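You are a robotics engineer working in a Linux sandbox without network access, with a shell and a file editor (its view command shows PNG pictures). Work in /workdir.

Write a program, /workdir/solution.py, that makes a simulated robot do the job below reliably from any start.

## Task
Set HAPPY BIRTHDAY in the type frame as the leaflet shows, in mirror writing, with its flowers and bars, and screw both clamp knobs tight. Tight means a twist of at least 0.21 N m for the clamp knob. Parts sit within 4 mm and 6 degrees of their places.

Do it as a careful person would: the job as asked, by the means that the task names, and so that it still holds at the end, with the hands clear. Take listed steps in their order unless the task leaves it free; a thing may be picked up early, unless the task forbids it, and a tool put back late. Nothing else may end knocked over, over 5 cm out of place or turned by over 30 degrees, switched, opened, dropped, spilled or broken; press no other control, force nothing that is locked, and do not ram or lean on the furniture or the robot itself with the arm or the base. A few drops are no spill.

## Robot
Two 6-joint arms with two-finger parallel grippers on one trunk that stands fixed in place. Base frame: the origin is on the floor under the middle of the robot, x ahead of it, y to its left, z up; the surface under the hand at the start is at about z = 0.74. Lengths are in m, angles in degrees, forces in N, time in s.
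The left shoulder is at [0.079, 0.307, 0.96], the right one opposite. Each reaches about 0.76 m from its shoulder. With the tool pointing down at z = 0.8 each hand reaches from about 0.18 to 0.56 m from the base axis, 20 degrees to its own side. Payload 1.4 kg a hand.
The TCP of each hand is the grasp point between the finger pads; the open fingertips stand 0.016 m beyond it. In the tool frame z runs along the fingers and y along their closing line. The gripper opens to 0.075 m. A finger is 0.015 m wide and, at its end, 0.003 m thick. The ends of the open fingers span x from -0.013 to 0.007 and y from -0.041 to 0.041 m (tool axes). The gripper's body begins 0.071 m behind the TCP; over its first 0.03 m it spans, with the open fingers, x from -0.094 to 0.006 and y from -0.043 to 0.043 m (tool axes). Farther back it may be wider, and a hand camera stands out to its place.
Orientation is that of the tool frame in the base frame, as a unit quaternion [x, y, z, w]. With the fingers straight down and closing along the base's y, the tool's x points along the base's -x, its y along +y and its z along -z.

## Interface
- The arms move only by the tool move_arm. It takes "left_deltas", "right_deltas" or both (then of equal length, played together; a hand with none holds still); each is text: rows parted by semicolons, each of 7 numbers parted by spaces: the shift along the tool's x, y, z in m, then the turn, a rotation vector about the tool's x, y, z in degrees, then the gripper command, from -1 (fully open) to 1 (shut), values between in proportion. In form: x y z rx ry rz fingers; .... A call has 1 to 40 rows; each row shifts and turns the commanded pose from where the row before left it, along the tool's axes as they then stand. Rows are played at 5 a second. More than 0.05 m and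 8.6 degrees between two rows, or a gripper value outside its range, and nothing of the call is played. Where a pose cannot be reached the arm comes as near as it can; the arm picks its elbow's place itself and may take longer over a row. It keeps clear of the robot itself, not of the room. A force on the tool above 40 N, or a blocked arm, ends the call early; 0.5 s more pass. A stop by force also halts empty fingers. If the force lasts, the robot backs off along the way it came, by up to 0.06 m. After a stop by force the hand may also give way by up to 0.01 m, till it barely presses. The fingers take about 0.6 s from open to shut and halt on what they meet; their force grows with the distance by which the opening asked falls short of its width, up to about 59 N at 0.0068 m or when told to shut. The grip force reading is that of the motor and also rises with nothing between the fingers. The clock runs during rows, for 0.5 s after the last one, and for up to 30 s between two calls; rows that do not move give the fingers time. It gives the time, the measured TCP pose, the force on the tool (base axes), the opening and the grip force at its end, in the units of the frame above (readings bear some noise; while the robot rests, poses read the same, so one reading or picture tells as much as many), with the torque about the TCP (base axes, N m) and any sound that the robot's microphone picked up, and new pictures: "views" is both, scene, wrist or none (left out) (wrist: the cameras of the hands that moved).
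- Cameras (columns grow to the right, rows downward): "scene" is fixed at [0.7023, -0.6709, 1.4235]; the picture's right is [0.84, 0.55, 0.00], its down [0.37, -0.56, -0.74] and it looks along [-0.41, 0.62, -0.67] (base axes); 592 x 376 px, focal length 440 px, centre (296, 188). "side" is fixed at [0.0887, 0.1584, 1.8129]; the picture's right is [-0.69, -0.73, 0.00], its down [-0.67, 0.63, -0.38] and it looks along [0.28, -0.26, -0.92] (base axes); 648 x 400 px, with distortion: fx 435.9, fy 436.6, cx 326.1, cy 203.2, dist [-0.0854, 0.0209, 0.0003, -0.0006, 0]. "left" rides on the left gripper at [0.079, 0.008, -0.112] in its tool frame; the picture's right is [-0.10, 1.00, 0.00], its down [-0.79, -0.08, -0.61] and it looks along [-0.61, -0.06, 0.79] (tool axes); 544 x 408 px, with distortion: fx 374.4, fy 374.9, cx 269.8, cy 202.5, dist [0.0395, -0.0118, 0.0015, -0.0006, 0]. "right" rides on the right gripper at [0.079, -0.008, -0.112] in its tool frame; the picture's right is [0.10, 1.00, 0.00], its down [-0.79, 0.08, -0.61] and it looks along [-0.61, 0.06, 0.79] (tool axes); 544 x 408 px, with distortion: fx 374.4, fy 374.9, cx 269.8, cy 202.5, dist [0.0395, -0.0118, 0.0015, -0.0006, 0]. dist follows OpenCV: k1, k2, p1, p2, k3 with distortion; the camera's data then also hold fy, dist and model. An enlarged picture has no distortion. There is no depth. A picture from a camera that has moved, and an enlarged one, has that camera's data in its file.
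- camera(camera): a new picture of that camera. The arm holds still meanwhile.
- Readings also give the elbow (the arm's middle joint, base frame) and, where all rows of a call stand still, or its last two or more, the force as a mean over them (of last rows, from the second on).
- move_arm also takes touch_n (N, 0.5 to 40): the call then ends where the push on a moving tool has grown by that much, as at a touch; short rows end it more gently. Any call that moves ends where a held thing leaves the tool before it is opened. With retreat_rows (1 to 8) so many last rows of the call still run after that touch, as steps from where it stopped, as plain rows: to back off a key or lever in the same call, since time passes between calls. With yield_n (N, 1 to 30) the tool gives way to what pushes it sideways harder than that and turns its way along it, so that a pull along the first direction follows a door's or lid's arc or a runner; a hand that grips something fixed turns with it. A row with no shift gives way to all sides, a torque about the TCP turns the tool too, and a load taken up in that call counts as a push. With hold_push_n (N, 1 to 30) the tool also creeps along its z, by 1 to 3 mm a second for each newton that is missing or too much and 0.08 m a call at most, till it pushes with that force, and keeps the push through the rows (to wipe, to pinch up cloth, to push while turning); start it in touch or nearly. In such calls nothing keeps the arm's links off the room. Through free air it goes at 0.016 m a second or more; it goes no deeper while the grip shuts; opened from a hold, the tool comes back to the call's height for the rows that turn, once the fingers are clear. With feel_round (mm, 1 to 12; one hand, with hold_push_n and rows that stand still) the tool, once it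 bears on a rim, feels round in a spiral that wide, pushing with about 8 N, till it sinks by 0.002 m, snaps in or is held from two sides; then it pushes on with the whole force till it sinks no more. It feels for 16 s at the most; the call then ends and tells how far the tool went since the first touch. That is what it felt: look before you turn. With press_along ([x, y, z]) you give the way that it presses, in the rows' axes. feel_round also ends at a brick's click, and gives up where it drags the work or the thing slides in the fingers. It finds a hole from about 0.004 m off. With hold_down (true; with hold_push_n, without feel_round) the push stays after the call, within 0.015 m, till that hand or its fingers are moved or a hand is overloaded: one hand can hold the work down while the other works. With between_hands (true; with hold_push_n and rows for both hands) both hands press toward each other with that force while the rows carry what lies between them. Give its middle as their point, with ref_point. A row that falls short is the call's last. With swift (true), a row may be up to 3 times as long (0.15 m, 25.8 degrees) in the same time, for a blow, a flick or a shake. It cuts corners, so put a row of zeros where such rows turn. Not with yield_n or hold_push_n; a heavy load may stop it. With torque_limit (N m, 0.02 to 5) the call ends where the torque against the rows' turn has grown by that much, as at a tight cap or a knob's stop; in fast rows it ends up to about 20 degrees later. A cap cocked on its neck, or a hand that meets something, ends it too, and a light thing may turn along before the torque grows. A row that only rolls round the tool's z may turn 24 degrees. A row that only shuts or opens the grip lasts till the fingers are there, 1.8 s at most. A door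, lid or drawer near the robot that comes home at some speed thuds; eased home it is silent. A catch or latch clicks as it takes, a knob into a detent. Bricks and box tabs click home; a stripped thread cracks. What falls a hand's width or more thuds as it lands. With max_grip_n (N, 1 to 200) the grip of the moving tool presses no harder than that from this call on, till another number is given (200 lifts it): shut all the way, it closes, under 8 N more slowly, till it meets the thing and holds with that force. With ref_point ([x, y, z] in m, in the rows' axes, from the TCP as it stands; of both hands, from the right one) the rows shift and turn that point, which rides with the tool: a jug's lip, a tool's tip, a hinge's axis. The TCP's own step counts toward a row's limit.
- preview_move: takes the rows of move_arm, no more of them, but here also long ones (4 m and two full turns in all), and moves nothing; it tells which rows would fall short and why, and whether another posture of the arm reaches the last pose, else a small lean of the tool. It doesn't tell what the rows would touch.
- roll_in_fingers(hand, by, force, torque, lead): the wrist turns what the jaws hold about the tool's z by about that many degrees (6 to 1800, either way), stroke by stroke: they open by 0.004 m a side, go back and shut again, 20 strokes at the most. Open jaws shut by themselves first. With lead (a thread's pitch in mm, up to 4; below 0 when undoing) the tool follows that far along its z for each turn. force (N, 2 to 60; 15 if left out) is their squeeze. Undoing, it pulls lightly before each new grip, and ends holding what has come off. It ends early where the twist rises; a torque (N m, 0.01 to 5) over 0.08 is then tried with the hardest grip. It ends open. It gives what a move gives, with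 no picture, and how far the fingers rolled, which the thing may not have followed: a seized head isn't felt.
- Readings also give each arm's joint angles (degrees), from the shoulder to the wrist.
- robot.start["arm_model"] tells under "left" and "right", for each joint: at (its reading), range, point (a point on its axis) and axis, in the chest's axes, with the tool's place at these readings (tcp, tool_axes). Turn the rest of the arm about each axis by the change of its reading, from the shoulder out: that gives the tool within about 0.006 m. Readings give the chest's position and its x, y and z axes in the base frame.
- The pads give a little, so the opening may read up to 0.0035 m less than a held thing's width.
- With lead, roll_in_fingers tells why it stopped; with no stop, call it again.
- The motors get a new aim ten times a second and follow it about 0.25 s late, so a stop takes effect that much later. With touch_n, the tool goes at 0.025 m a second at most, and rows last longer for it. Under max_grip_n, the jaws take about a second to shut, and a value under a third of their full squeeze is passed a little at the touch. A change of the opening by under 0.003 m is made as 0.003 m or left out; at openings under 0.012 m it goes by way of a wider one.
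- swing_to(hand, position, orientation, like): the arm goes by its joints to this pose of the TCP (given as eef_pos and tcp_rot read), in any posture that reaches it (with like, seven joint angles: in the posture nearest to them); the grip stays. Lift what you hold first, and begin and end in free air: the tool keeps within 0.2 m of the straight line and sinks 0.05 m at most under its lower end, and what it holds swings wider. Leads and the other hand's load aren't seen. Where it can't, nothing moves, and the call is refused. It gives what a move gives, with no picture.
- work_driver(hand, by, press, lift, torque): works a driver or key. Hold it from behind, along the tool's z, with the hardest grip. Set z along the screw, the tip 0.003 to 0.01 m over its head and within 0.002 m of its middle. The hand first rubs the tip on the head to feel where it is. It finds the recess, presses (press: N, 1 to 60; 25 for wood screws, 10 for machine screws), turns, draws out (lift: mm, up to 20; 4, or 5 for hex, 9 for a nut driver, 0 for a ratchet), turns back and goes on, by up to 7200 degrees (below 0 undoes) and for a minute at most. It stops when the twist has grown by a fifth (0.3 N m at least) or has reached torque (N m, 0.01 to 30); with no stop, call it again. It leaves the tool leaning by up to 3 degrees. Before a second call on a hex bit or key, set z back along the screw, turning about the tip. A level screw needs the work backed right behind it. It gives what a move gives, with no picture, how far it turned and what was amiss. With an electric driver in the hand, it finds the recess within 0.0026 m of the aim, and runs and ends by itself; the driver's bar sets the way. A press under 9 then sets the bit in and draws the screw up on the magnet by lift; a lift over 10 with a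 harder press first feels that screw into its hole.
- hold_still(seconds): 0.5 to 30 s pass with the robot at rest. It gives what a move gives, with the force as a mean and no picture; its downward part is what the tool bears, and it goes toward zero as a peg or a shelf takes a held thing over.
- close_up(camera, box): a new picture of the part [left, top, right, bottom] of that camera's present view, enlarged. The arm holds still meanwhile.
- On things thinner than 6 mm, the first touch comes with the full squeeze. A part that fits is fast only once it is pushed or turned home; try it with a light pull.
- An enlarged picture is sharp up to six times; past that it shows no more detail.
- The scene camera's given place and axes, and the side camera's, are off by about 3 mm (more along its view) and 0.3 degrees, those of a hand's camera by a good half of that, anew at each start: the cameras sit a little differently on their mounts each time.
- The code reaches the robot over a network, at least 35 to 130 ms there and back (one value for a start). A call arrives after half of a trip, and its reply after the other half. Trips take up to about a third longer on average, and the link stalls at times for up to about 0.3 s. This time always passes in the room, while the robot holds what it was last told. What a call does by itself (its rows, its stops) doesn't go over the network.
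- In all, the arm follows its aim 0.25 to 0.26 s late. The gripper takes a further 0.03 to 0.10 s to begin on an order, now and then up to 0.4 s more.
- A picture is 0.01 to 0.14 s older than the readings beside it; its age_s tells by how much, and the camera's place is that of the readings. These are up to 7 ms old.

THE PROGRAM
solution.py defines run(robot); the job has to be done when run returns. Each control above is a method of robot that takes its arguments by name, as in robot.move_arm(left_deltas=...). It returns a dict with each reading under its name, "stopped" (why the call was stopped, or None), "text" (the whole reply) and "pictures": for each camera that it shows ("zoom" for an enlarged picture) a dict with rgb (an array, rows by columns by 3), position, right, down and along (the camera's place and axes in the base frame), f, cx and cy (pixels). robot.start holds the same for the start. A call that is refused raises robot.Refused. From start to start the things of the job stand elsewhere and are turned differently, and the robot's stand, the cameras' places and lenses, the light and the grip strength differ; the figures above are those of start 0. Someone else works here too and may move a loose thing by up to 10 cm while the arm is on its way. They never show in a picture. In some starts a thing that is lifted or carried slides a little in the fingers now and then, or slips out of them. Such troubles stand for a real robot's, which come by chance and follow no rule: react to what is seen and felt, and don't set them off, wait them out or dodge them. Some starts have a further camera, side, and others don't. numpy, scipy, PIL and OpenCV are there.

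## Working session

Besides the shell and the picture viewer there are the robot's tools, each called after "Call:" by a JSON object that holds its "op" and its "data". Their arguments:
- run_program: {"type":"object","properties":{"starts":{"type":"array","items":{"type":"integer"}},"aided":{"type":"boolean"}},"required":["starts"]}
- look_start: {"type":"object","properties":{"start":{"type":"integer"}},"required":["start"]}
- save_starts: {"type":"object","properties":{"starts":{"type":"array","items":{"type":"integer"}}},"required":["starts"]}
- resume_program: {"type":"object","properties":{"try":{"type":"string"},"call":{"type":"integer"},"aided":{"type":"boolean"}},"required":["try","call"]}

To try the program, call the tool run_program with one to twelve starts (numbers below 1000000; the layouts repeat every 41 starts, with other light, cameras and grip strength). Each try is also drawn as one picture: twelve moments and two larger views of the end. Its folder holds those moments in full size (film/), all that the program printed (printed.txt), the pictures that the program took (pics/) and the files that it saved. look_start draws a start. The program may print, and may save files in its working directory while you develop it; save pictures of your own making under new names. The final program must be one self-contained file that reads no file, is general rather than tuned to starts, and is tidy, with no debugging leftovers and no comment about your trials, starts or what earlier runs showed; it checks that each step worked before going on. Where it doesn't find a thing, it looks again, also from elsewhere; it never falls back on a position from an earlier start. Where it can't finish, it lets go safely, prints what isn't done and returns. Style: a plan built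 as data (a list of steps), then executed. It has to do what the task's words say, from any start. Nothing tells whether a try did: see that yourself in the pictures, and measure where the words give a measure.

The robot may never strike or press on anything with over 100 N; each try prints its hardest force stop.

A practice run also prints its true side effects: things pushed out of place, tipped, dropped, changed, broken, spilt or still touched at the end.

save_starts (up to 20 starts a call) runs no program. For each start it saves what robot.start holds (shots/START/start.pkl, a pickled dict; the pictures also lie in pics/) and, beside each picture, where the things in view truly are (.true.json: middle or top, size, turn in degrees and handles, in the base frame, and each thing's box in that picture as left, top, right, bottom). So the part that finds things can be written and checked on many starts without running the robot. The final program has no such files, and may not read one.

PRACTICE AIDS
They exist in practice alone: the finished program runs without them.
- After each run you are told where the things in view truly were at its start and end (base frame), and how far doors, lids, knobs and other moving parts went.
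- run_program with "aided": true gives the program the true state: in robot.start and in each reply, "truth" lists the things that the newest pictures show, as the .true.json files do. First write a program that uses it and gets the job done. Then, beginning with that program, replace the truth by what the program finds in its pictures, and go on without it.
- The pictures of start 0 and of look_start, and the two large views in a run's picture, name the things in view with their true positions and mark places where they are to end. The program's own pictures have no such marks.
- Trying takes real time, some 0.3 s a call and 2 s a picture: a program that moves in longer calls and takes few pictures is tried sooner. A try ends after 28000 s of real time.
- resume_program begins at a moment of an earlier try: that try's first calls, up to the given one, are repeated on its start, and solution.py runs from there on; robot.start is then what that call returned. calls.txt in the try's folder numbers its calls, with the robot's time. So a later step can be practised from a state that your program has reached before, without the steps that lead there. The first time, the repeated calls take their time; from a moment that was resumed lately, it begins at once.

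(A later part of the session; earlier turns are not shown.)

```bash
cd /workdir; sed -n 250,392p src/g_job.py
```

```text
            arm.glide(arm.tool @ shift(-15 * MM * Z), rest=0, touching=True)
        arm.rise()
        seen = thing in self.look(arm)
        self.log('  lies', seen, (offset(world.frame.T @ seat.home, thing.T) / spread(1, 1)).round(1))
        return seen

    def lay_down(self, arm):
        """Lay the held thing on a free part of the table, as upright as the grasp allows; return whether it is seen to stand there."""
        planner, thing, grip = self.planner, arm.held, Grip(inv(arm.grasp), arm.width, 0)
        thing.placed = False
        seats = sorted(planner.set_downs(thing, arm.hand, grip, planner.free_spots(thing), arm.tool[:3, 3]), key=lambda s: s[0])
        if not seats:
            raise Trouble(f'there is no place to lay the {thing.kind} down')
        _, seat = min(seats[:25], key=lambda s: s[0] + planner.putting(s[1], grip, thing) + 3 * self.dice.random())
        self.log('lay down', thing.kind, round(_, 1), (self.world.frame.T @ seat.home)[:2, 3], seat.home[2, :3].round(2), seat.clear[0][2, :3].round(2))
        return self.put(arm, seat, True) and seat.home[2, 2] > 0.9

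    def stroke(self, stroke, moved, degrees):
        """Make a stroke that moves these things by their ways and may turn them so far; return the things seen afterwards."""
        arm, start = self.take_turn(stroke.hand), shift(stroke.start) @ stroke.T
        arm.rise()
        arm.opening = 0.0
        arm.travel(arm.above(start))
        self.look(arm)
        arm.glide(start)
        if arm.settle(start, spread(1.5, 3), TIP) > 4:
            raise Trouble('the fingers do not get to the start of their stroke')
        self.log('  stroke from', (offset(start, arm.tool) / spread(1, 1)).round(1))
        ends = [shift(p - stroke.press * Z) @ stroke.T for p in (stroke.start, stroke.end)]
        arm.glide(*ends[not stroke.press:], pace=5 * MM, touching=True)
        self.log('  stroked', (offset(shift(stroke.end) @ stroke.T, arm.tool) / spread(1, 1)).round(1))
        arm.glide(shift(4 * MM * unit(stroke.start - stroke.end) + stroke.press * Z) @ arm.tool, touching=True, rest=0)
        for thing, way in moved.items():
            thing.T = shift(way) @ thing.T
            self.world.loosen(thing, 2 + np.linalg.norm(way) / MM / 10, min(degrees, 3 * MM / thing.shape.radius / DEG))
        arm.rise()
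        return self.look(arm)

    def push(self, start, end, moved):
        """Push with shut fingertips from one point of the frame to another."""
        stroke = self.planner.pushing(*apply(self.world.frame.T, np.array([start, end])))
        self.log('push', stroke.cost, stroke.hand)
        if stroke.hand is None:
            raise Trouble('there is no room to push')
        self.stroke(stroke, moved, 4)

    def bring_in(self, thing, move):
        """Make this move with a thing that lies badly for the hands, or draw it nearer if that is the easier way."""
        stroke = self.planner.drawing(thing) if move is None or move.cost > EASY_MOVE else Stroke(np.inf)
        self.log('bring in', thing.kind, thing.T[:2, 3], move and (round(move.cost, 1), move.hand, (move.T @ move.grip.T)[:3, 2], round(move.grip.cost, 1)),
                 stroke.hand and (round(stroke.cost, 1), stroke.hand, stroke.T[:3, 3], stroke.way, stroke.T[:3, 2], stroke.T[:3, 0]))
        if stroke.hand and (move is None or stroke.cost < move.cost - EASY_MOVE):
            self.lost_at[thing.kind] = thing.middle + stroke.way
            thing.failures += (stroke.T,)
            thing.missed = thing not in self.stroke(stroke, {thing: stroke.way}, 15)
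            thing.failures = thing.failures[:-1]
        elif move:
            self.make(move, True)
        else:
            raise Trouble(f'the {thing.kind} is out of reach')

    def take_for(self, kind, seat):
        """Get a thing of this kind into a hand that can bring it into the seat; return that arm."""
        world, second_looks = self.world, 0
        for _ in range(14):
            if not self.search(lambda: world.loose(kind), self.lost_at.get(kind), 16):
                self.rescue(kind)
                continue
            move = self.planner.plan(world.loose(kind), seat, self.busy)
            if move is None or move.seat is None:
                thing = move.thing if move else world.loose(kind)[0]
                self.bring_in(thing, self.planner.cheapest(self.planner.rough_moves(thing), None))
                continue
            if move.seat is seat and move.thing.unread and second_looks < 4:
                second_looks += 1
                self.log('second look', kind, move.thing.lead)
                self.scan(move.thing.middle[None], np.ones(1), (0.17, 0.27), [self.arms[self.busy].view][:second_looks - 1])
                continue
            self.log('move', kind, move.hand, 'cost %.1f' % move.cost, 'direct' if move.seat is seat else 'relay', move.T[:2, 3], move.grip.T[:3, 3] / MM, move.grip.T[:3, 2], move.opening)
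            arm = self.make(move, move.seat is not seat)
            if arm.held:
                return arm
        raise Trouble(f'the {kind} could not be taken')

    def make(self, move, relay):
        arm, move.thing.T = self.take_turn(move.hand), move.T
        self.pick(arm, move.thing, move.grip, move.opening)
        if relay:
            move.thing.missed = not (self.lay_down(arm) if move.grip.rough else self.put(arm, move.seat))
        return arm

    def rescue(self, kind):
        """Find a fallen thing and turn it over, grip by grip, till it stands upright on the table."""
        world, failures = self.world, (np.eye(4),)
        for _ in range(8):
            T, lies_flat = self.locate(kind)
            self.log('located', kind, lies_flat, apply(T, SHAPES[kind].middle), T[2, :3].round(2), round(heading(T) / DEG), find_pose.note)
            if lies_flat and world.floor(T[:3, 3]) == TABLE and (abs(T[2, 2]) if kind == 'bar' else T[2, 2]) > 0.9:
                return
            doubt = spread(1.5, 2 * MM / SHAPES[kind].radius / DEG) * ([1, 1, 0.3, 0.3, 0.3, 1] if lies_flat else 1)
            thing = world.add(Thing(kind, T, 1.0, SAFE_LEAD, failures=failures), doubt)
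            try:
                move = self.planner.righting(thing)
                self.log('righting', move and (round(move.cost, 1), move.hand, move.grip.cost, (T @ move.grip.T)[:3, 2].round(2), move.seat.home[2, :3].round(2), move.seat.clear[0][2, :3].round(2)))
                self.make(move, True) if move else self.bring_in(thing, None)
            finally:
                world.remove(thing)
        raise Trouble(f'the {kind} does not come upright')

    def let_go(self):
        """After trouble: lift the hands clear, and lay down on the table whatever they still hold."""
        self.arms[self.busy].command_known = False
        for arm in self.arms.values():
            if arm.dropped:
                self.lost_at[arm.dropped] = arm.tool[:3, 3]
                self.fallen, arm.dropped = self.fallen + [arm.dropped] * (arm.dropped not in self.fallen), None
            if arm.held:
                arm.fingers(0)
            elif arm.width > 6 * MM and not arm.opening:
                arm.fingers(arm.width + 10 * MM)
            arm.rise()
            thing = arm.held
            if thing and (not self.lay_down(arm) or thing.kind in self.fallen):
                self.world.remove(thing)
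                self.fallen += [thing.kind] * (thing.kind not in self.fallen)

    def recover(self):
        self.let_go()
        while self.fallen:
            self.rescue(self.fallen[0])
            self.fallen.pop(0)

    # The steps.

    def find_frame(self):
        """Find the frame and the leaflet behind it, from well above the table."""
        for arm in self.arms.values():
            arm.swing(ik(arm.hand, arm.home()))
        for x, y, yaw, hand in itertools.product((0.38, 0.3), (0.17, 0.06), (60, 30), SIDE):
            arm = self.take_turn(hand)
            arm.opening = 0.0
            arm.travel(downward([x, y * SIDE[hand], 0.93], -yaw * DEG * SIDE[hand], -5 * DEG))
            self.look(arm)
```

```bash
cd /workdir; cat src/d_world.py
```

```text
# ---------------------------------------------------------------- what is where

# An arm's errors, six numbers each. LOCAL and STRETCH change as it moves; STRETCH counts only with the elbow nearly straight.
MOUNT, ZERO, FLEX, LASH, LENS, LOCAL, STRETCH = range(7)
ARM_DOUBT = np.array([spread(3, 1), np.array([1.5, 1.5, 2, 2.5, 2.5, 3]) * DEG, np.array([0, .06, .06, .3, .3, .3]) * DEG,
                      np.full(6, 0.05 * DEG), spread(1.7, 0.2), np.full(6, 0.08 * DEG), np.array([7, 7, 2, 0, 0, 0]) * MM])
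PLAY = np.array([0.17, 0.05, 0.04, 0.09, 0.1, 0.07]) * DEG
LYING_FLAT = np.r_[20 * MM, 20 * MM, 0.15 * MM, 0.15 * DEG, 0.15 * DEG, 30 * DEG]
ROWS = ('*HAPPY*', 'BIRTHDAY')
STOCK = Counter(''.join(ROWS), bar=2, clamp=1, knob=2)
LEAST_SHARE = {'frame': 0.45, 'clamp': 0.55, 'bar': 0.65, 'knob': 0.5, **dict.fromkeys(WIDTH, 0.6)}
WEIGHT = {'bar': 0.3, 'knob': 0.5, 'clamp': 1.5}
GATE, TABLE_FRONT, SAFE_LEAD = 35, 0.235, 0.15


@dataclass(eq=False)
class Thing:
    """merit tells how well it has been seen, and lead by how much, over all views, a block's letter has beaten other readings."""
    kind: str
    T: np.ndarray
    merit: float = 0.0
    lead: float = 0.0
    missed: int = 0
    placed: bool = False
    place: np.ndarray = None
    failures: tuple = ()

    @property
    def sure(self):
        return self.placed or (self.merit > LEAST_SHARE[self.kind] + 0.08 and not self.missed)

    @property
    def unread(self):
        return self.kind in WIDTH and self.lead < SAFE_LEAD and not self.placed

    @property
    def shape(self):
        return SHAPES[self.kind]

    @property
    def middle(self):
        return apply(self.T, self.shape.middle)

    @property
    def solids(self):
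        return self.shape.solids.at(self.T)


def likenesses(kind, T, near):
    """Of the poses in which a thing at T looks the same, the one most like near."""
    if kind == 'knob':
        return T @ turn(heading(inv(T) @ near) * Z)
    return T @ turn(np.pi * Z) if kind in TWO_WAYS and T[:3, 0] @ near[:3, 0] < 0 else T


def convincing(kind, fit, least_shown, hemmed_in=False):
    """Whether a fit shows the thing. Among other wood, a block shows little but its letter."""
    return (fit is not None and (fit.share > LEAST_SHARE[kind] or (hemmed_in and kind in WIDTH and fit.telling > 0.72))
            and fit.shown > least_shown and fit.count >= 15)


class World:
    """A Kalman filter over the poses of the things and the errors of the arms and their cameras."""

    def __init__(self):
        self.cov, self.slots, self.errors = np.zeros((0, 0)), {}, {}
        self.things, self.frame, self.easel, self.grey, self.joints = [], None, Solids([]), {}, {}
        self.frame_guess, self.found_at, self.held, self.paper = None, [], dict.fromkeys(SIDE), np.zeros((0, 3))
        for hand in SIDE:
            self.errors[hand] = np.zeros_like(ARM_DOUBT)
            self.errors[hand][LASH] = PLAY
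            self.renew(hand, ARM_DOUBT.ravel())

    def renew(self, key, doubt):
        """Forget how sure the filter was about key."""
        if key not in self.slots:
            self.slots[key] = len(self.cov) + np.arange(len(doubt))
            self.cov = np.pad(self.cov, (0, len(doubt)))
        i = self.slots[key]
        self.cov[i], self.cov[:, i] = 0, 0
        self.cov[i, i] = doubt ** 2

    def add(self, thing, doubt=LYING_FLAT):
        if thing not in self.things:
            self.things.append(thing)
        self.renew(thing, doubt)
        return thing

    def remove(self, thing):
        if thing not in self.things:
            return
        self.things.remove(thing)
        gone = self.slots.pop(thing)
        self.cov = np.delete(np.delete(self.cov, gone, 0), gone, 1)
        self.slots = {key: i - 6 * (i[0] > gone[0]) for key, i in self.slots.items()}

    def loosen(self, thing, mm, degrees):
        i = self.slots[thing][[0, 1, 5]]
        self.cov[i, i] += np.array([mm * MM, mm * MM, degrees * DEG]) ** 2

    def loose(self, kind):
        return [thing for thing in self.things if thing.kind == kind and thing.sure and not thing.placed]

    def lacking(self):
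        return STOCK - Counter(thing.kind for thing in [*self.things, *self.held.values()] if thing and thing.sure)

    def in_frame(self, T):
        return inv(self.frame.T) @ T

    def load(self, hand):
        return WEIGHT.get(self.held[hand].kind, 0.1) if self.held[hand] else 0.0

    def solids(self, without=(), near=None, within=0.0):
        return Solids.join([self.easel] + [thing.solids for thing in self.things if thing not in without and (
            near is None or np.linalg.norm(thing.T[:2, 3] - near[:2]) < within + thing.shape.radius)])

    @property
    def cruise(self):
        """The height at which the hand and its load pass over everything on the table."""
        return max([TABLE + STUD_TOP] + [apply(thing.T, thing.shape.corners)[:, 2].max() for thing in self.things]) + 14 * MM

    def floor(self, p):
        inside = self.frame is not None and (abs(apply(inv(self.frame.T), p)[:2]) < INSIDE).all()
        return TABLE + BED * inside

    # The arms as they truly stand.

    def note_joints(self, hand, q, lash):
        if hand in self.joints:
            moved = abs(q - self.joints[hand][0])
            keep = np.exp(-moved.max() / (15 * DEG)) * np.where(moved > 0.15 * DEG, 0.85, 0.99)
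            for part in (LOCAL, STRETCH):
                i = self.slots[hand].reshape(-1, 6)[part]
                self.errors[hand][part] *= keep
                self.cov[i] *= keep[:, None]
                self.cov[:, i] *= keep
                self.cov[i, i] += ARM_DOUBT[part] ** 2 * (1 - keep ** 2)
        self.joints[hand] = q, lash

    def stretch(self, hand):
        return np.clip((50 - self.joints[hand][0][2] / DEG) / 26, 0, 1.1) ** 2

    def mount(self, hand):
        e = self.errors[hand]
        return nudge(shift(shoulder(hand)), e[MOUNT] + self.stretch(hand) * e[STRETCH]) @ shift(-shoulder(hand))

    def bends(self, hand, q, lash):
        e = self.errors[hand]
        return e[ZERO] + e[FLEX] * weight_torques(hand, q, self.load(hand)) - e[LASH] * lash + e[LOCAL]

    def angles(self, hand):
        q, lash = self.joints[hand]
        return q + self.bends(hand, q, lash)

    def tool(self, hand):
        return self.mount(hand) @ fk(hand, self.angles(hand))

    def angles_for(self, hand, T):
        return ik(hand, inv(self.mount(hand)) @ T)

    def strain(self, hand, T):
        q = self.angles_for(hand, T)
        read = q - self.errors[hand][ZERO]
        gap = stand_gap(fk(hand, read))
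        cost = strain(read) + (np.maximum(0, 0.025 - gap) / 0.007) ** 2
        return np.where((q[..., 2] > BEND + 12 * DEG) & (gap > 0.004), cost, np.inf)

    def lens(self, hand):
        return nudge(HAND_CAMERA[hand], self.errors[hand][LENS])

    def aim(self, view):
        """Give the view its camera's pose; return how that pose depends on the filter's state."""
        hand = view.hand
        tool, (q, lash) = self.tool(hand), self.joints[hand]
        view.T = tool @ self.lens(hand)
        J = carry(view.eye - tool[:3, 3]) @ jacobian(hand, self.angles(hand))
        return np.hstack([carry(view.eye - shoulder(hand)), J, J * weight_torques(hand, q, self.load(hand)), -J * lash,
                          np.kron(np.eye(2), tool[:3, :3]), J, self.stretch(hand) * np.eye(6)])

    # Learning from pictures.

    def relation(self, view, thing):
        """State indices, their effect on the pose in which the view sees the thing, and that pose's covariance."""
        J = self.aim(view)
        J = np.hstack([np.eye(6), -carry(thing.T[:3, 3] - view.eye) @ J])
        i = np.r_[self.slots[thing], self.slots[view.hand]]
        return i, J, J @ self.cov[np.ix_(i, i)] @ J.T

    def absorb(self, view, thing, fit):
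        """Take a fit in, unless it disagrees with what is known."""
        i, J, S = self.relation(view, thing)
        sight, rough = thing.middle - view.eye, {'knob': 3, 'clamp': 2}.get(thing.kind, 1)
        noise = np.diag(spread(0.15 * rough, 0.15 * rough * MM / thing.shape.radius / DEG) ** 2)
        noise[:3, :3] += np.outer(sight, sight) * (0.15 * rough * MM / thing.shape.radius) ** 2
        r = offset(thing.T, likenesses(thing.kind, fit.T, thing.T))
        r = r + np.linalg.solve(fit.info + np.diag(spread(100, 60) ** -2), fit.pull)
        gain = np.linalg.solve(np.eye(6) + fit.info @ (S + noise), fit.info)
        if r @ gain @ r > GATE:
            return False
        cross = self.cov[:, i] @ J.T
        step = cross @ gain @ r
        self.cov -= cross @ ((gain + gain.T) / 2) @ cross.T
        for key, slot in self.slots.items():
            if isinstance(key, Thing):
                key.T = nudge(key.T, step[slot])
            else:
                self.errors[key] += step[slot].reshape(self.errors[key].shape)
        self.aim(view)
        thing.missed = 0
        if thing.kind not in WIDTH or unit(view.eye - thing.middle)[2] > LEGIBLE:
            thing.merit = max(thing.merit, fit.share * fit.shown * min(1, 0.4 + 0.6 * view.detail(thing.middle)))
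        return True

    def balance(self, view):
        """Balance a view's colours on the bare table."""
        pixels = grid(*[np.linspace(4, n - 5, 40) for n in view.size])
        points = view.on_plane(pixels, TABLE)
        bare = ((points[:, :2] > (0.28, -0.5)) & (points[:, :2] < (0.7, 0.5))).all(1) & (view.sample(view.free, pixels) > 0)
        bare[bare] = ~self.solids().hide(points[bare], view.eye, 5 * MM)
        if bare.sum() > 60 or view.hand not in self.grey:
            self.grey[view.hand] = np.median(view.sample(view.rgb, pixels[bare] if bare.any() else pixels), 0) + 1.0
        view.balance(self.grey[view.hand])

    def around(self, T, kind, without):
        return self.solids([*without, *(t for t in self.things if t.missed)], T[:3, 3], SHAPES[kind].radius + 0.06)

    def track(self, view, thing, most_play):
        """Fit a known thing near where it is expected; return whether it was there."""
        far = view.detail(thing.middle) < 0.4 and np.linalg.norm(thing.middle - view.eye) > 0.23
        if far or view.shows(apply(thing.T, thing.shape.edges[:, :3])).sum() < 30:
            return False
        S = self.relation(view, thing)[2]
        play = 2.5 * np.sqrt(S.diagonal()[:3].max() + S[5, 5] * thing.shape.radius ** 2)
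        if play > most_play:
            return False
        doubt = 2 * S + np.diag(spread(0.4, 0.3 * MM / thing.shape.radius / DEG) ** 2)
        others = self.around(thing.T, thing.kind, [thing])
        fit = fit_edges(view, thing.shape, thing.T, doubt, play, others)
        least_shown = (0.25 if play < 5 * MM else 0.5) * (0.4 if thing.shape.radius > 0.05 else 1)
        slid = seek_ends(view, thing.shape, fit, doubt, others, 48 * MM) if thing.kind in LONG and not thing.placed else None
        if convincing(thing.kind, slid, least_shown):
            _log(None, 'ENDS', thing.kind, (inv(thing.T) @ slid.T)[:3, 3].round(4), fit.share, slid.share, fit.amiss, slid.amiss, fit.count, slid.count)
            fit, thing.T = slid, thing.T @ shift((inv(thing.T) @ slid.T)[0, 3] * X)
            self.loosen(thing, 2, 0)
        return convincing(thing.kind, fit, least_shown, thing.placed) and not self.jammed(thing, fit.T) and self.absorb(view, thing, fit)

    def jammed(self, thing, T):
        """Whether a block in the frame would, at T, reach well into another."""
        blocks = [t for t in self.things if t.placed and t.kind in WIDTH]
        core = apply(T, prism(rectangle(WIDTH.get(thing.kind, 0) - 6 * MM, DEPTH - 6 * MM), WOOD / 3, WOOD / 2))
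        return thing in blocks and Solids.join(t.solids for t in blocks if t is not thing).gap(core).min() < 0

    def track_loosely(self, view, things, slots, doubt):
        """The things that can be tracked with this much more doubt about part of the state, which is kept only if there are any."""
        before = self.cov.copy()
        self.cov[slots, slots] += doubt ** 2
        found = {thing for thing in things if self.track(view, thing, 25 * MM)}
        self.cov = self.cov if found else before
        return found

    def fit_freely(self, view, thing):
        """The pose in which the view shows a thing if it need not lie flat; None if it is not there."""
        tilt = min(10 * DEG, 4 * MM / thing.shape.radius)
        doubt = self.relation(view, thing)[2] + np.diag(np.r_[2 * MM, 2 * MM, 4 * MM, tilt, tilt, tilt / 2] ** 2)
        fit = fit_edges(view, thing.shape, thing.T, doubt, 8 * MM, self.around(thing.T, thing.kind, [thing]))
        return fit.T if convincing(thing.kind, fit, 0.3, thing.placed) else None

    def fit_guess(self, view, kind, T, aimed, rivals):
        """Fit a guess that was made for the table's height, with the camera thought to be at aimed."""
        top = SHAPES[kind].corners[:, 2].max()
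        T = view.T @ inv(aimed) @ T
        pixel = view.pixels(apply(T, top * Z)[None])
        floor = self.floor(view.on_plane(pixel, TABLE + BED + top)[0])
        T = flat(*view.on_plane(pixel, floor + top)[0, :2], heading(T), floor)
        play = 4 * MM if kind in WIDTH else 9 * MM
        probe = self.add(Thing(kind, T), np.r_[play / 2, play / 2, LYING_FLAT[2:5], 4 * DEG])
        S = self.relation(view, probe)[2]
        self.remove(probe)
        fit = fit_edges(view, SHAPES[kind], T, S + np.diag(spread(0.5, 0.5) ** 2), play, self.around(T, kind, rivals))
        if fit is not None and kind in LONG:
            fit.share = min(fit.share, fit.telling + 0.1)
        return fit

    def take_guess(self, view, options, aimed, seen, only_known):
        """Fit the best of these (score, kind, pose) guesses at one spot, and match it with a known thing or add it."""
        spot = (view.T @ inv(aimed) @ options[0][2])[:3, 3]
        rivals = [t for t in self.things if t is not self.frame and np.linalg.norm(t.T[:2, 3] - spot[:2]) < 0.018]
        if any(t in seen for t in rivals):
            return
        fits = [(score, kind, self.fit_guess(view, kind, T, aimed, rivals)) for score, kind, T in options
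                if score > max(0.66, options[0][0] - 0.1)]
        fits = [(score + fit.share, kind, fit) for score, kind, fit in fits if convincing(kind, fit, 0.85 if kind in WIDTH else 0.5 if kind in LONG else 0.7)]
        if not fits:
            return
        _, kind, fit = max(fits, key=lambda entry: entry[0])
        spot = fit.T[:3, 3]
        known = [t for t in self.things if t.kind == kind and t not in seen and np.linalg.norm(t.T[:3, 3] - spot) < 0.08]
        thing = next((t for t in sorted(known, key=lambda t: np.linalg.norm(t.T[:3, 3] - spot)) if self.absorb(view, t, fit)), None)
        if thing is None:
            if only_known or (kind in WIDTH and unit(view.eye - spot)[2] < LEGIBLE + 0.05):
                return
            if any(t.placed or (t.kind != kind and t.merit > fit.share and not t.missed) for t in rivals):
                return
            thing = self.add(Thing(kind, flat(*spot[:2], heading(fit.T), self.floor(spot))))
            if not self.absorb(view, thing, fit):
                return self.remove(thing)
            for rival in rivals:
                self.remove(rival)
        seen.add(thing)

    def read(self, view, thing):
        """Read a block's letter again if the view is good; return the block, or a new one in its stead if it was misread."""
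        top = apply(thing.T, prism(rectangle(WIDTH[thing.kind], DEPTH), WOOD, RELIEF))
        if (view.detail(thing.middle) < 0.75 or unit(view.eye - thing.middle)[2] < LEGIBLE or not view.shows(np.linspace(top, top[::-1], 5)).all()
                or self.around(thing.T, thing.kind, [thing]).hide(top, view.eye, 0).any()):
            return thing
        scores = read_letter(view, thing.T)
        thing.lead += scores.pop((thing.kind, 1)) - max(scores.values())
        if thing.lead > -0.02:
            return thing
        kind, way = max(scores, key=scores.get)
        _log(None, 'REREAD', thing.kind, kind, way, thing.lead, thing.T[:2, 3])
        self.remove(thing)
        return self.add(Thing(kind, thing.T @ turn(np.arccos(way) * Z), thing.merit, -thing.lead), LYING_FLAT * [0.1, 0.1, 1, 1, 1, 0.1])

    def find_bars(self, view, kind, seen):
        size, aimed = BAR if kind == 'bar' else CLAMP, view.T

        def wanted(points):
            return ~self.easel.hide(points, view.eye, 0.01) & (self.frame.solids.gap(points - 0.01 * Z) > 0.002)

        for T in find_rectangles(view, 0.7 * size[2], [size[:2]], np.arange(0, 180, 3) * DEG, kind == 'bar', wanted):
            top = apply(T, grid(np.linspace(-0.07, 0.07, 15), [-0.003, 0.003], [0.7 * size[2]]))
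            shown = top[view.shows(top) & ~self.easel.hide(top, view.eye, 0.01)]
            if len(shown) < 14 or Solids.join(t.solids for t in self.things if t in seen or t.placed).gap(top).min() < 0:
                continue
            _, red, yellow = tints(view.sample(view.colour, view.pixels(shown)))
            on_table = top[:, 0].min() > self.frame.T[0, 3] - TABLE_FRONT
            if on_table and np.mean(red > 0.2 if kind == 'bar' else (red < 0.2) & (yellow < 0.25)) > 0.8:
                self.take_guess(view, [(0.7, kind, T @ shift(x * MM * X)) for x in (0, -15, 15, -30, 30, -45, 45)], aimed, seen, False)

    def find_frame(self, view):
        """Seek the frame. Its parallel edges also fit a rail's width off, so it is taken only once it wins clearly."""
        def fits(guesses):
            found = [fit_edges(view, SHAPES['frame'], T, np.diag(spread(6, 2) ** 2), 7 * MM, Solids([])) for T in guesses]
            return sorted((fit for fit in found if fit is not None and fit.shown > 0.45), key=lambda fit: -fit.share)

        outlines, turns = [2 * INSIDE, 2 * (INSIDE + RAIL)], np.arange(-15, 16, 2.5) * DEG
        found = fits(find_rectangles(view, RAIL_TOP, outlines, turns, False, lambda p: abs(p[:, 1]) < 0.4)[:3])
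        found = found and fits(found[0].T @ shift(d * RAIL) for d in grid([-1, 0, 1], [-1, 0, 1], [0]))
        if found and found[0].share > 0.6:
            best = found[0]
            self.frame_guess = flat(*best.T[:2, 3], heading(best.T))
            rivals = [fit.share for fit in found if np.linalg.norm(offset(fit.T, best.T)[:2]) > RAIL / 2]
            if best.shown > 0.5 and best.share > 0.14 + max(rivals + [0.62]):
                self.frame = self.add(Thing('frame', self.frame_guess, placed=True))
                if not self.absorb(view, self.frame, best):
                    self.frame = self.remove(self.frame)

    def observe(self, view):
        """Learn from a balanced view; return the things that it showed."""
        seen = set()

        def track_all(most_play):
            for thing in sorted(self.things, key=lambda t: (t is not self.frame, -view.detail(t.middle))):
                if thing not in seen and self.track(view, thing, most_play):
                    seen.add(thing)

        def wanted(point):
            known = Solids.join(t.solids for t in self.things if t in seen or t.placed)
            return not self.easel.hide(point[None], view.eye, 0.015)[0] and known.gap(point[None] - 0.008 * Z)[0] > 0.002

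        track_all(10 * MM)
        if not seen:
            seen |= self.track_loosely(view, self.things, self.slots[view.hand].reshape(-1, 6)[LOCAL, 3:5], 0.8 * DEG)
        for only_known in (True, False, False)[len(seen) > 1:]:
            aimed = view.T
            for options in find_small_things(view, wanted):
                self.take_guess(view, options, aimed, seen, only_known)
            track_all(25 * MM)
            if not only_known and np.linalg.norm(offset(aimed, view.T)[3:]) < DEG:
                break
        if self.frame is None:
            self.find_frame(view)
        else:
            self.weed(view, seen)
            self.note_paper(view)
        return {self.read(view, thing) if thing.unread else thing for thing in seen if thing in self.things}

    def weed(self, view, seen):
        """Seek the things that may have been nudged, note those that are gone, seek the long ones anew, and forget what is not there."""
        for thing in [t for t in self.things if seen and t not in seen and t.sure and (t.kind in WIDTH or not t.placed)]:
            seen |= self.track_loosely(view, [thing], self.slots[thing][[0, 1, 5]], np.array([1, 1, 0.7 / thing.shape.radius]) * 2.5 * MM)
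        for thing in [t for t in self.things if t not in seen and not t.placed]:
            top = apply(thing.T, thing.shape.corners[thing.shape.corners[:, 2] > 0.01] * [1.1, 1.1, 1])
            clear = view.shows(top) & ~self.around(thing.T, thing.kind, [thing]).hide(top, view.eye, 0)
            thing.missed += bool(seen) and clear.mean() > 0.8 and view.detail(thing.middle) > 0.9
        for kind in LONG:
            if kind in self.lacking():
                self.find_bars(view, kind, seen)
        for thing in [t for t in self.things if t.missed > 1 or (not t.sure and STOCK[t.kind] and not self.lacking()[t.kind])]:
            self.remove(thing)

    def note_paper(self, view):
        """Remember the points on the table where the view shows the printed card."""
        above = view.from_above(TABLE, 5 * MM, 0.4)
        if above is not None:
            points, colour, seen = above
            _, red, yellow = tints(colour)
            points = points[cv2.morphologyEx((seen & (red > 0.06) & (yellow < 0.12)).astype(np.uint8), cv2.MORPH_OPEN, np.ones((7, 7))) > 0]
            points = points[~Solids.join([self.easel, self.frame.solids]).hide(points, view.eye, 0.02)]
            self.paper = np.unique(np.vstack([self.paper, (points / (4 * MM)).round() * 4 * MM]), axis=0)

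    def wood(self, view):
        """Points on the table where the view shows wood or brass."""
        above = view.from_above(TABLE, 5 * MM, 0.15)
        if above is None:
            return np.zeros((0, 3))
        points, colour, seen = above
        _, red, yellow = tints(colour)
        warm = (seen & (red + yellow > 0.28) & (yellow > 0.04) & (red > 0.08)).astype(np.uint8)
        wide = cv2.dilate(cv2.morphologyEx(warm, cv2.MORPH_OPEN, np.ones((12, 12))), np.ones((5, 5)))
        points = points[cv2.erode(warm, np.ones((2, 2))) > wide]
        return points[~self.easel.hide(points, view.eye, 0.02)]

    def strays(self, sightings):
        """Of the wood seen from each eye, the points that no sure thing accounts for; and the places of the unsure things."""
        known, lacking = Solids.join(thing.solids for thing in self.things if thing.sure), self.lacking()
        unsure = [t for t in self.things if (lacking[t.kind] and not t.sure) or (t.unread and WIDTH.keys() & lacking)]
        return np.vstack([points[~known.hide(points, eye, 0.024 * (eye[2] - TABLE))] for eye, points in sightings]
                         + [apply(t.T, t.shape.corners) for t in unsure])
```

```bash
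cd /workdir; cat dev/drop.py dev/resume.py dev/ckpt.py dev/rec.py dev/full.py; cat tmp/hook.py; cat dev/t.sh dev/s.sh
```

```text
def _truth(job,kind,p):
    r=job.robot.camera(camera='scene')
    key={'*':'flower','bar':'spacing','knob':'knob','clamp':'lock'}.get(kind,'letter '+kind.lower())
    c=[t for t in r.get('truth',{}).get('things',[]) if key in t['name']] if isinstance(r.get('truth'),dict) else [t for t in r.get('truth',[]) if key in t['name']]
    job.log('   TRUTH',[(t['centre'],t['yaw'],t['tilt']) for t in c])
def drop(job,kind,where,tilt):
    """dev only: take a thing, carry it and open the fingers in the air"""
    w=job.world
    seat={'bar':bar_seat(0,0,0),'knob':knob_seat(STUDS[0]),'clamp':clamp_seat(-.0334)}.get(kind) or block_seat(0,0,0.004,0.006,0)
    arm=job.take_for(kind,seat)
    for _ in range(200):
        R=rot(job.dice.uniform(-1,1)*Z)@rot(tilt*DEG*unit(job.dice.normal(size=3)*[1,1,0]))@arm.tool[:3,:3]
        T=pose(R,[*where,.75]);T=arm.above(T)
        if w.strain(arm.hand,T)<3: break
    else: T=arm.tool
    arm.travel(T);arm.fingers(.07);arm.dropped=kind;job.log('DROPPED',kind,T[:3,3])
    for _ in range(4):
        try: job.recover();break
        except Trouble as e: job.log('TROUBLE',e)
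    job.log('FOUND' if job.search(lambda:not w.lacking()[kind],job.lost_at[kind],4) else 'LOST')

def run(robot):
    t0=_time.time();rec=_Rec(robot)
    try:
        job,k=_load(rec,open('/workdir/tmp/resume.txt').read().split()[0])
        for a in job.arms.values(): a.__dict__.setdefault('dropped',None)
        exec(open('/workdir/tmp/hook.py').read(),globals(),{'job':job,'k':k})
    except Exception: _log(rec,_tb.format_exc());print(_tb.format_exc()[-300:])
    print('%.0f s'%(_time.time()-t0))
def steps(job,a,b):
    for step in PLAN[a:b]:
        job.log('==',step[0])
        t=carry_out(job,step)
        if t: print('stopped',t);return

import pickle as _pickle, sys as _sys, types as _types
_mod=_sys.modules['solmod']=_types.ModuleType('solmod')
for _k,_v in list(globals().items()):
    if isinstance(_v,type) and _v.__module__==__name__: _v.__module__='solmod';setattr(_mod,_k,_v)
def _save(job,step,name=None):
    st=dict(step=step,n=job.robot.n,start=job.robot.start,job={k:v for k,v in job.__dict__.items() if k not in('robot','arms','planner')},
            arms={h:{k:v for k,v in a.__dict__.items() if k not in('robot','view','reply')} for h,a in job.arms.items()})
    _pickle.dump(st,open(name or 's%04d.pkl'%job.robot.n,'wb'))
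def _load(robot,path):
    st=_pickle.load(open(path,'rb'));robot.start=st['start'];robot.n=st['n']
    job=Typesetter(robot);job.__dict__.update(st['job']);job.planner=Planner(job.world)
    for k,v in World().__dict__.items(): job.world.__dict__.setdefault(k,v)
    for h,a in job.arms.items(): a.__dict__.update(st['arms'][h])
    w=job.world
    if len(w.errors['left'])==6:
        for at in (72,36): w.cov=np.insert(np.insert(w.cov,[at]*6,0,0),[at]*6,0,1)
        w.slots={k:(np.arange(42)+42*(i[0]>0) if k in SIDE else i+12) for k,i in w.slots.items()}
        for h in SIDE:
            w.errors[h]=np.vstack([w.errors[h],np.zeros(6)]);i=w.slots[h][36:];w.cov[i,i]=ARM_DOUBT[STRETCH]**2
    return job,st['step']
_carry=carry_out
def carry_out(job,step):
    if step in PLAN: _save(job,PLAN.index(step))
    return _carry(job,step)

import pickle as _pickle, time as _time, traceback as _tb, os as _os
np.set_printoptions(precision=3,suppress=True,linewidth=200)
def _thin(r):
    return {**r,'pictures':{k:{**p,'rgb':None} for k,p in r.get('pictures',{}).items()}}
class _Rec:
    def __init__(s,robot):
        s._r=robot;s.start=robot.start;s.Refused=robot.Refused;s.n=0;s.clock=0
        s._f=None if type(robot).__name__=='Fake' else open('log.pkl','wb')
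        if s._f: _pickle.dump(_thin(robot.start),s._f)
    def __getattr__(s,name):
        fn=getattr(s._r,name)
        def call(**kw):
            try: r=fn(**kw)
            except s.Refused as e:
                if s._f: _pickle.dump((name,kw,{'refused':str(e)}),s._f)
                s.n+=1;_log(s,'REFUSED',name,str(e)[:200]);raise
            if s._f: _pickle.dump((name,kw,_thin(r)),s._f);s._f.flush()
            s.n+=1;s.clock=r.get('clock',s.clock)
            if r.get('stopped'): _log(s,'STOPPED',name,r['stopped'])
            return r
        return call
_out=None
EASEL_CORNERS=np.array([[x, y, z] for y in (-LEAFLET[0] / 2, LEAFLET[0] / 2) for x, z in ((-0.003, 0), (0.15, 0), (0.15, 0.265))])
_at=Solids.at
def _at2(s,T):
    if s is EASEL: World.easel_T=T
    return _at(s,T)
Solids.at=_at2
def _log(robot,*a):
    global _out
    if _out is None: _out=open('out.txt','w')
    print('%4d %5.0f'%(getattr(robot,'n',0),getattr(robot,'clock',0)),*a,file=_out,flush=True)
Typesetter.log=lambda self,*a:_log(self.robot,*a)
def _overlay(view,items,k=2):
    im=cv2.resize(view.rgb,None,fx=k,fy=k,interpolation=cv2.INTER_CUBIC)
    edge=cv2.morphologyEx(cv2.resize(view.free,None,fx=k,fy=k),cv2.MORPH_GRADIENT,np.ones((2,2)))>0
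    im[edge]=(90,90,255)
    free,view.free=view.free,np.ones_like(view.free)
    for shape,T,col in items:
        e=seen_edges(view,shape,T,Solids([]))
        if len(e[0]):
            for p in view.pixels(apply(T,e[0])): cv2.circle(im,tuple(int(x) for x in ((p+.5)*k-.5)*16),16,col,-1,cv2.LINE_AA,4)
    view.free=free
    return im
_look=Typesetter.look
def _look2(self,arm,*a,**k):
    seen=_look(self,arm,*a,**k);view=arm.view
    items=[(t.shape,t.T,(0,255,0) if t in seen else (255,0,0)) for t in self.world.things if view.detail(t.middle)>.4 and abs(view.pixels(t.middle[None])[0]-view.centre).max()<(700 if t.shape.radius>.05 else 330)]
    if arm.held: items.append((arm.held.shape,arm.tool@arm.grasp,(0,255,255)))
    im=_overlay(view,items)
    if self.world.easel.bodies and hasattr(self.world,'easel_T'):
        for p in view.pixels(apply(self.world.easel_T,outline_points(EASEL_CORNERS,.01))): cv2.circle(im,tuple(int(x) for x in np.clip(p*2,-9,9999)),2,(255,0,255),-1)
    cv2.imwrite('o%04d.jpg'%self.robot.n,im[...,::-1],[cv2.IMWRITE_JPEG_QUALITY,85])
    return seen
Typesetter.look=_look2

_run=run
def run(robot):
    t0=_time.time();rec=_Rec(robot)
    try: _run(rec)
    except Exception: _log(rec,_tb.format_exc());print(_tb.format_exc()[-300:])
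    print('%.0f s'%(_time.time()-t0))
import builtins as _b
def print(*a,**k): _b.print(*a,**k) if k else _b.print(' '.join(map(str,a))[:330 if 'Error' in str(a) else 110])
def probe(job, arm, tag):
    import copy
    w = job.world
    keep = copy.deepcopy((w.cov, w.errors, [t.T for t in w.things], [t.missed for t in w.things])); things = list(w.things)
    view = arm.picture(); w.aim(view); w.balance(view); T0 = view.T; e0 = w.errors[arm.hand][LOCAL].copy()
    i = w.slots[arm.hand].reshape(6, 6)[LOCAL]; w.cov[i, i] += (2 * DEG) ** 2
    seen = set()
    for o in find_small_things(view, lambda p: True): w.take_guess(view, o, T0, seen, True)
    for t in w.things:
        if t not in seen and w.track(view, t, 25 * MM): seen.add(t)
    job.log(tag, len(seen), 'q', (arm.q / DEG).round(1), 'cam', (offset(T0, view.T) / spread(1, 1)).round(1), 'dq', ((w.errors[arm.hand][LOCAL] - e0) / DEG).round(1))
    w.cov, w.errors = keep[:2]
    for t, T, m in zip(things, *keep[2:]): t.T, t.missed = T, m
globals()['probe'] = probe

def more(job):
    r = job.robot.hold_still(seconds=0.5)
    for a in job.arms.values(): a.read(r); a.command_known = False
    for hand in SIDE:
        arm = job.take_turn(hand); arm.opening = 0.0
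        def Q(e, pitch):
            for roll in (108, -108):
                qs = np.array([[0, l, e, pitch - l - e, 90, roll] for l in np.arange(10, 80, 0.5)]) * DEG
                T = fk(hand, qs); k = abs(T[:, 2, 3] - 0.89).argmin()
                if T[k, 1, 0] * SIDE[hand] > 0: return qs[k]
        arm.travel(fk(hand, Q(95, 170)))
        for k in range(2): job.look(arm)
        for e in (95, 75, 60, 46, 37, 31, 27, 24, 31, 46):
            arm.swing(Q(e, 165))
            probe(job, arm, hand + ' z %.3f' % arm.tool[2, 3])
        arm.swing(Q(90, 170))
more(job)
#!/bin/sh
# troubles of all starts of a run
for d in /workdir/runs/$1_*; do echo "# $(basename $d) $(tail -1 $d/out.txt | cut -c1-11)"; grep -E "TROUBLE|REREAD|ENDS|proof|STOPPED|REFUSED|Error" $d/out.txt | sed 's/np.float64//g; s/TROUBLE //' | cut -c1-${W:-130} | head -${N:-12}; done
#!/bin/sh
# compact log: s.sh run [from] [to]
awk -v a=${2:-0} -v b=${3:-99999} '$1>=a && $1<=b' runs/$1/out.txt | grep -vE "${X:-pick (miss|set)|put (miss|set)|  grasp|  width|bar seats}" | sed 's/np.float64//g; s/  */ /g' | cut -c1-${W:-170}
```

```bash
cd /workdir; cat src/e_arm.py
```

```text
# ---------------------------------------------------------------- moving an arm

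FULL_OPENING = 0.075
# A joint that moves one way stays behind its aim by  way * (a + b |torque|) + c own weight's torque + d + e load's torque.
FRICTION = np.array([[.27, 0, 0, 0, 0], [.4, .1, -.03, 0, -.7], [.45, .06, 0, 0, -.7]] + [[.58, .13, 0, 0, -5]] * 3) * DEG
FRICTION_DOUBT = np.array([[.1, 0, 0, .03, 0], [.2, .04, .06, .1, .4], [.2, .05, .06, .1, .4]] + [[.2, .1, .15, .08, 3]] * 3) * DEG
SCATTER = np.array([0.12, 0.25, 0.28, 0.14, 0.14, 0.14]) * DEG
JOINT_SETS = np.array(list(itertools.product((False, True), repeat=6)))


class Trouble(Exception):
    """A step did not go as it should."""


def eased(n):
    """n rising shares of a way, slow at both ends."""
    pace = np.minimum(1, np.minimum(np.arange(n) + 1, n - np.arange(n) - 0.4) / 2.5)
    return np.cumsum(pace) / pace.sum()


class Arm:
    """One arm. Poses given to it are true poses; it makes up for the joints' errors, play and friction."""

    def __init__(self, robot, world, hand):
        self.robot, self.world, self.hand = robot, world, hand
        self.friction = FRICTION.copy()
        self.friction_cov = np.array([np.diag(d ** 2) for d in FRICTION_DOUBT])
        self.opening, self.view = FULL_OPENING, None
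        self.grasp = self.first_grasp = self.held_width = self.dropped = None
        self.grasp_share, self.bumps, self.command_known = 0.0, 0, False
        self.q, self.lash = None, np.zeros(6)
        self.read(robot.start)
        self.command = fk(hand, self.q)

    @property
    def tool(self):
        return self.world.tool(self.hand)

    @property
    def held(self):
        return self.world.held[self.hand]

    def read(self, reply):
        q = np.array(reply[self.hand + '_joint angles'])[[0, 1, 3, 4, 5, 6]] * DEG
        J = jacobian(self.hand, q)[:3]
        miss = reply[self.hand + '_eef_pos'] - fk(self.hand, q)[:3, 3]
        q = q + J.T @ np.linalg.solve(J @ J.T + 0.02 * np.eye(3), miss)
        if self.q is not None:
            self.lash = np.clip(self.lash + (q - self.q) / PLAY, -1, 1)
        self.q, self.width, self.reply = q, reply[self.hand + '_grip_width'], reply
        self.world.note_joints(self.hand, q, self.lash)

    def drag_terms(self, q, way):
        own, whole = [weight_torques(self.hand, q, load) for load in (0, self.world.load(self.hand))]
        return np.c_[way, way * abs(whole), own, np.ones(6), whole - own]

    def learn_friction(self, way):
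        behind, all_terms = ik(self.hand, self.command) - self.q, self.drag_terms(self.q, way)
        if abs(way * (behind - (all_terms * self.friction).sum(1))).max() > 2 * DEG:
            self.command_known = False
        for j, terms in enumerate(all_terms if self.command_known else ()):
            self.friction_cov[j, 3, 3] += (0.15 * SCATTER[j]) ** 2
            miss, gain = behind[j] - terms @ self.friction[j], self.friction_cov[j] @ terms
            if way[j]:
                doubt = terms @ gain + SCATTER[j] ** 2 + miss ** 2 / 4
                self.friction[j] += gain * miss / doubt
                self.friction_cov[j] -= np.outer(gain, gain) / doubt

    def learn_drift(self, way):
        """With the elbow nearly straight, a millimetre's error in the commanded pose is a degree of the elbow: take it out."""
        aim = ik(self.hand, self.command)
        if way[2] and self.q[2] < BEND + 35 * DEG:
            miss = aim[2] - self.q[2] - (self.drag_terms(self.q, way) * self.friction)[2].sum()
            self.command = fk(self.hand, aim - 0.7 * miss * np.array([0, -0.5, 1, -0.5, 0, 0]))

    def send(self, poses, rest=0, **options):
        """Play commanded poses as rows, then rest rows; a row that falls short is the last."""
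        rows, fingers, before = [], 1 - 2 * self.opening / FULL_OPENING, self.command
        for T in poses:
            step = inv(before) @ T
            spin = rotvec(step[:3, :3])
            n = int(max(np.linalg.norm(step[:3, 3]) / 0.048, np.linalg.norm(spin) / (8.4 * DEG))) + 1
            rows += [[*(step[:3, 3] @ rot(spin * k / n) / n), *(spin / n / DEG), fingers] for k in range(n)]
            before = T
        rows += [[0, 0, 0, 0, 0, 0, fingers]] * rest
        self.command = before
        for k in range(0, len(rows), 40):
            text = ';'.join(' '.join(f'{v:.7f}' for v in row) for row in rows[k:k + 40])
            self.read(self.robot.move_arm(**{self.hand + '_deltas': text}, **options))
            if self.reply['stopped'] or 'out of reach' in self.reply['text']:
                self.command, self.command_known = fk(self.hand, self.q), False
                break
        reason = self.reply['stopped']
        if self.held and (self.width < self.held_width / 2 or 'left the tool' in (reason or '')):
            self.dropped, self.world.held[self.hand] = self.held.kind, None
            raise Trouble(f'the {self.dropped} slipped from the fingers')
        if reason:
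            raise Trouble(f'the {self.hand} arm was {reason}')

    def swing(self, q):
        """Go by the joints to these readings; afterwards the commanded pose is known exactly."""
        T = fk(self.hand, q)
        self.robot.swing_to(hand=self.hand, position=T[:3, 3].tolist(), orientation=Rotation.from_matrix(T[:3, :3]).as_quat().tolist(),
                            like=(np.insert(q, 2, 0) / DEG).tolist())
        self.command, self.command_known = T, True
        self.send([], rest=2)

    def follow(self, path, rest=2, touching=False, **options):
        """Lead the true joint angles through path, aiming ahead of each joint by its friction."""
        before, q, way, ways, aims = self.world.angles(self.hand), self.q, np.zeros(6), [], []
        start, roam = self.q, abs(np.array(path) - before).max(0)
        for angles in path:
            way = np.where((abs(angles - before) > 0.004 * DEG) & (roam > 0.06 * DEG), np.sign(angles - before), way)
            lash = np.where(way == 0, self.lash, way)
            q = angles - self.world.bends(self.hand, q + angles - before, lash)
            if not aims:
                aims.append(start + (self.drag_terms(start, 0.8 * way) * self.friction).sum(1))
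            aims.append(q + (self.drag_terms(q, way) * self.friction).sum(1))
            ways.append(way)
            before = angles
        lowest = np.maximum(LOW + DEG, [-9, -9, BEND + 8 * DEG, -9, -9, -9])
        self.send([fk(self.hand, np.clip(aim, lowest, HIGH - DEG)) for aim in aims], rest, **options)
        last = np.vstack([start, *path])[-4:]
        sure = (way * (self.q - start) > 0.3 * DEG) & (np.array(ways[-3:]) == way).all(0)
        self.lash = np.where(abs(last[-1] - last[0]) > 0.5 * DEG, way, self.lash) if len(path) > 3 else self.lash
        self.world.joints[self.hand] = self.q, self.lash
        if not touching:
            moved = np.sign(self.q - start) * (abs(self.q - start) > 0.3 * DEG)
            self.learn_drift(moved if len(path) < 3 else way * sure)
            self.learn_friction(way * sure)

    def glide(self, *goals, pace=10 * MM, **options):
        """Move the tool along straight lines through these poses."""
        T, path = self.tool, []
        for goal in goals:
            d = offset(T, goal)
            n = int(max(np.linalg.norm(d[:3]) / pace, np.linalg.norm(d[3:]) / (0.35 * DEG * pace / MM))) + 2
            path += [self.world.angles_for(self.hand, nudge(T, d * share)) for share in eased(n)]
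            T = goal
        self.follow(path, **options)

    def settle(self, goal, tolerance, point):
        """Trim the pose until the tool's point is within tolerance (a nudge) of where goal has it.

        Each joint that is moved brings its own scatter, so only the most useful ones are; one that sticks is urged harder.
        """
        urge = np.zeros(6)
        for attempt in itertools.count():
            self.resync()
            T, angles = self.tool, self.world.angles(self.hand)
            miss = offset(T @ shift(point), goal @ shift(point)) / tolerance
            J = carry(T[:3, :3] @ point) @ jacobian(self.hand, angles) / tolerance[:, None]
            choices = []
            for used in JOINT_SETS:
                A = J * used
                step = np.linalg.solve(A.T @ A + np.eye(6) / (8 * DEG) ** 2, A.T @ miss)
                choices.append((((miss - A @ step) ** 2).sum() + 0.5 * ((A * SCATTER) ** 2).sum(), step))
            step = min(choices, key=lambda choice: choice[0])[1]
            if abs(miss).max() < (1 if attempt < 4 else 2) or attempt == 7 or not step.any():
                return abs(miss).max()
            urge *= urge * step > 0
            self.follow([angles + (step + urge) * share for share in ((0.6, 1) if abs(step).max() > DEG else (1,))], rest=1)
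            stuck = (self.world.angles(self.hand) - angles) * step < 0.3 * step ** 2
            urge = stuck * np.clip(urge + 0.7 * step, -0.8 * DEG, 0.8 * DEG)

    def bulk(self):
        """Points on the hand and on what it holds, in the tool's frame."""
        points = hand_points(self.opening, self.width)
        return np.vstack([points, apply(self.grasp, self.held.shape.corners)]) if self.held else points

    def route(self, q0, q1):
        """Joint angles from q0 to q1 that arch over the things on the table; None if something is in the way."""
        mount, zero, points = self.world.mount(self.hand), self.world.errors[self.hand][ZERO], self.bulk()

        def gap(q):
            return min(self.world.easel.gap(apply(mount @ fk(self.hand, q), points)).min(), stand_gap(fk(self.hand, q - zero)))

        poses = mount @ fk(self.hand, np.linspace(q0, q1, 9))
        length = max(max(np.linalg.norm(d[:3]) / 0.045, np.linalg.norm(d[3:]) / (8 * DEG)) for d in map(offset, poses, poses[1:]))
        low, high = [apply(T, points)[:, 2].min() for T in (poses[0], poses[-1])]
        margin = min(0.014, gap(q0) - 0.004, gap(q1) - 0.004)
        path = []
        for share in eased(int(8 * length) + 4):
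            T, height = mount @ fk(self.hand, q0 + (q1 - q0) * share), low + (high - low) * share
            arch = min(1, 8 * length * min(share, 1 - share)) * max(0, self.world.cruise + 12 * MM - height)
            for lift in height + np.array([arch, 0]) - apply(T, points)[:, 2].min():
                lifted = shift(lift * Z) @ T
                q = self.world.angles_for(self.hand, lifted if lift > 0 or np.isfinite(self.world.strain(self.hand, lifted)) else T)
                if gap(q) > margin:
                    path.append(q)
                    break
            else:
                return None
        return path

    def rise(self):
        """Lift the hand till it is above everything on the table."""
        goal = self.above(self.tool)
        if (goal - self.tool)[2, 3] > 6 * MM:
            self.glide(goal, rest=1)
        self.resync()

    def resync(self):
        """In free air, make the commanded pose known again."""
        if not self.command_known and stand_gap(self.command) > 0.02:
            with suppress(self.robot.Refused):
                self.swing(self.q + (self.drag_terms(self.q, np.zeros(6)) * self.friction).sum(1))

    def travel(self, goal):
        """Go through free air to a pose above the things, if need be drawing the hand in on the way."""
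        self.rise()
        hand, base = self.hand, shoulder(self.hand) * [1, 1, 0]
        q0, q1 = self.world.angles(hand), self.world.angles_for(hand, goal)
        azimuth = -SIDE[hand] * np.clip((q0[0] + q1[0]) / 2, -40 * DEG, 50 * DEG)
        middles = [np.r_[ik(hand, downward(base + rot(azimuth * Z) @ p, azimuth))[:5], (q0[5] + q1[5]) / 2] for p in ([.36, 0, .86], [.32, 0, 1])]
        drawn = [[self.world.angles_for(hand, shift(d * unit((base - T[:3, 3]) * [1, 1, 0])) @ T) for T in (self.tool, goal)] for d in (0.08, 0.16)]
        detours = [[]] + [[q] for q in [*middles, *drawn[0], *drawn[1]]] + [[a, q, b] for (a, b), q in itertools.product(drawn, middles)]
        for vias in detours:
            poses = [self.world.mount(hand) @ fk(hand, q) for q in vias]
            if all(np.isfinite(self.world.strain(hand, T)) and self.world.easel.gap(apply(T, self.bulk())).min() > 0.012 for T in poses):
                legs = [self.route(a, b) for a, b in zip([q0, *vias], [*vias, q1])]
                if None not in legs:
                    self.follow(sum(legs, []))
                    if np.linalg.norm(offset(self.tool, goal)[:3]) < 0.03:
                        return self.resync()
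                    break
        raise Trouble(f'no free way for the {hand} arm')

    def home(self):
        s = SIDE[self.hand]
        return downward([0.21, 0.45 * s, 0.98], 45 * DEG * s)

    @property
    def parked(self):
        return np.linalg.norm(offset(self.tool, self.home())[:3]) < 0.04

    def park(self):
        if not self.parked:
            self.travel(self.home())

    def above(self, T):
        """T, raised till the hand and its load are over everything on the table."""
        return raised(T, max(0, self.world.cruise - apply(T, self.bulk())[:, 2].min()))

    def picture(self):
        """A picture from the hand's camera, once the arm is at rest."""
        if self.world.stretch(self.hand) > 0.2:
            self.send([], rest=3)
        for _ in range(3):
            picture = self.robot.camera(camera=self.hand)['pictures'][self.hand]
            if (abs(offset(fk(self.hand, self.q) @ HAND_CAMERA[self.hand], camera_pose(picture))) < spread(1.3, 0.25)).all():
                break
            self.send([], rest=2)
        return View(picture, self.hand)

    def blind_view(self):
        """What the camera could see past the shut fingers, for planning a look."""
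        view = View(self.robot.start['pictures'][self.hand], self.hand)
        view.T = HAND_CAMERA[self.hand]
        view.cover(np.vstack([FINGER, FINGER * [1, -1, 1]]))
        view.cover(prism(rectangle(0.096, 0.14, (-0.042, 0)), -0.09, -0.056))
        return view

    def take(self, thing, grasp):
        self.world.held[self.hand], self.held_width = thing, self.width
        self.grasp, self.first_grasp, self.grasp_share, self.bumps = grasp, grasp, 0.0, 0

    def fingers(self, opening, **options):
        self.opening = float(np.clip(opening, 0, FULL_OPENING))
        if opening:
            self.world.held[self.hand] = None
        self.send([], rest=1, **options)
```

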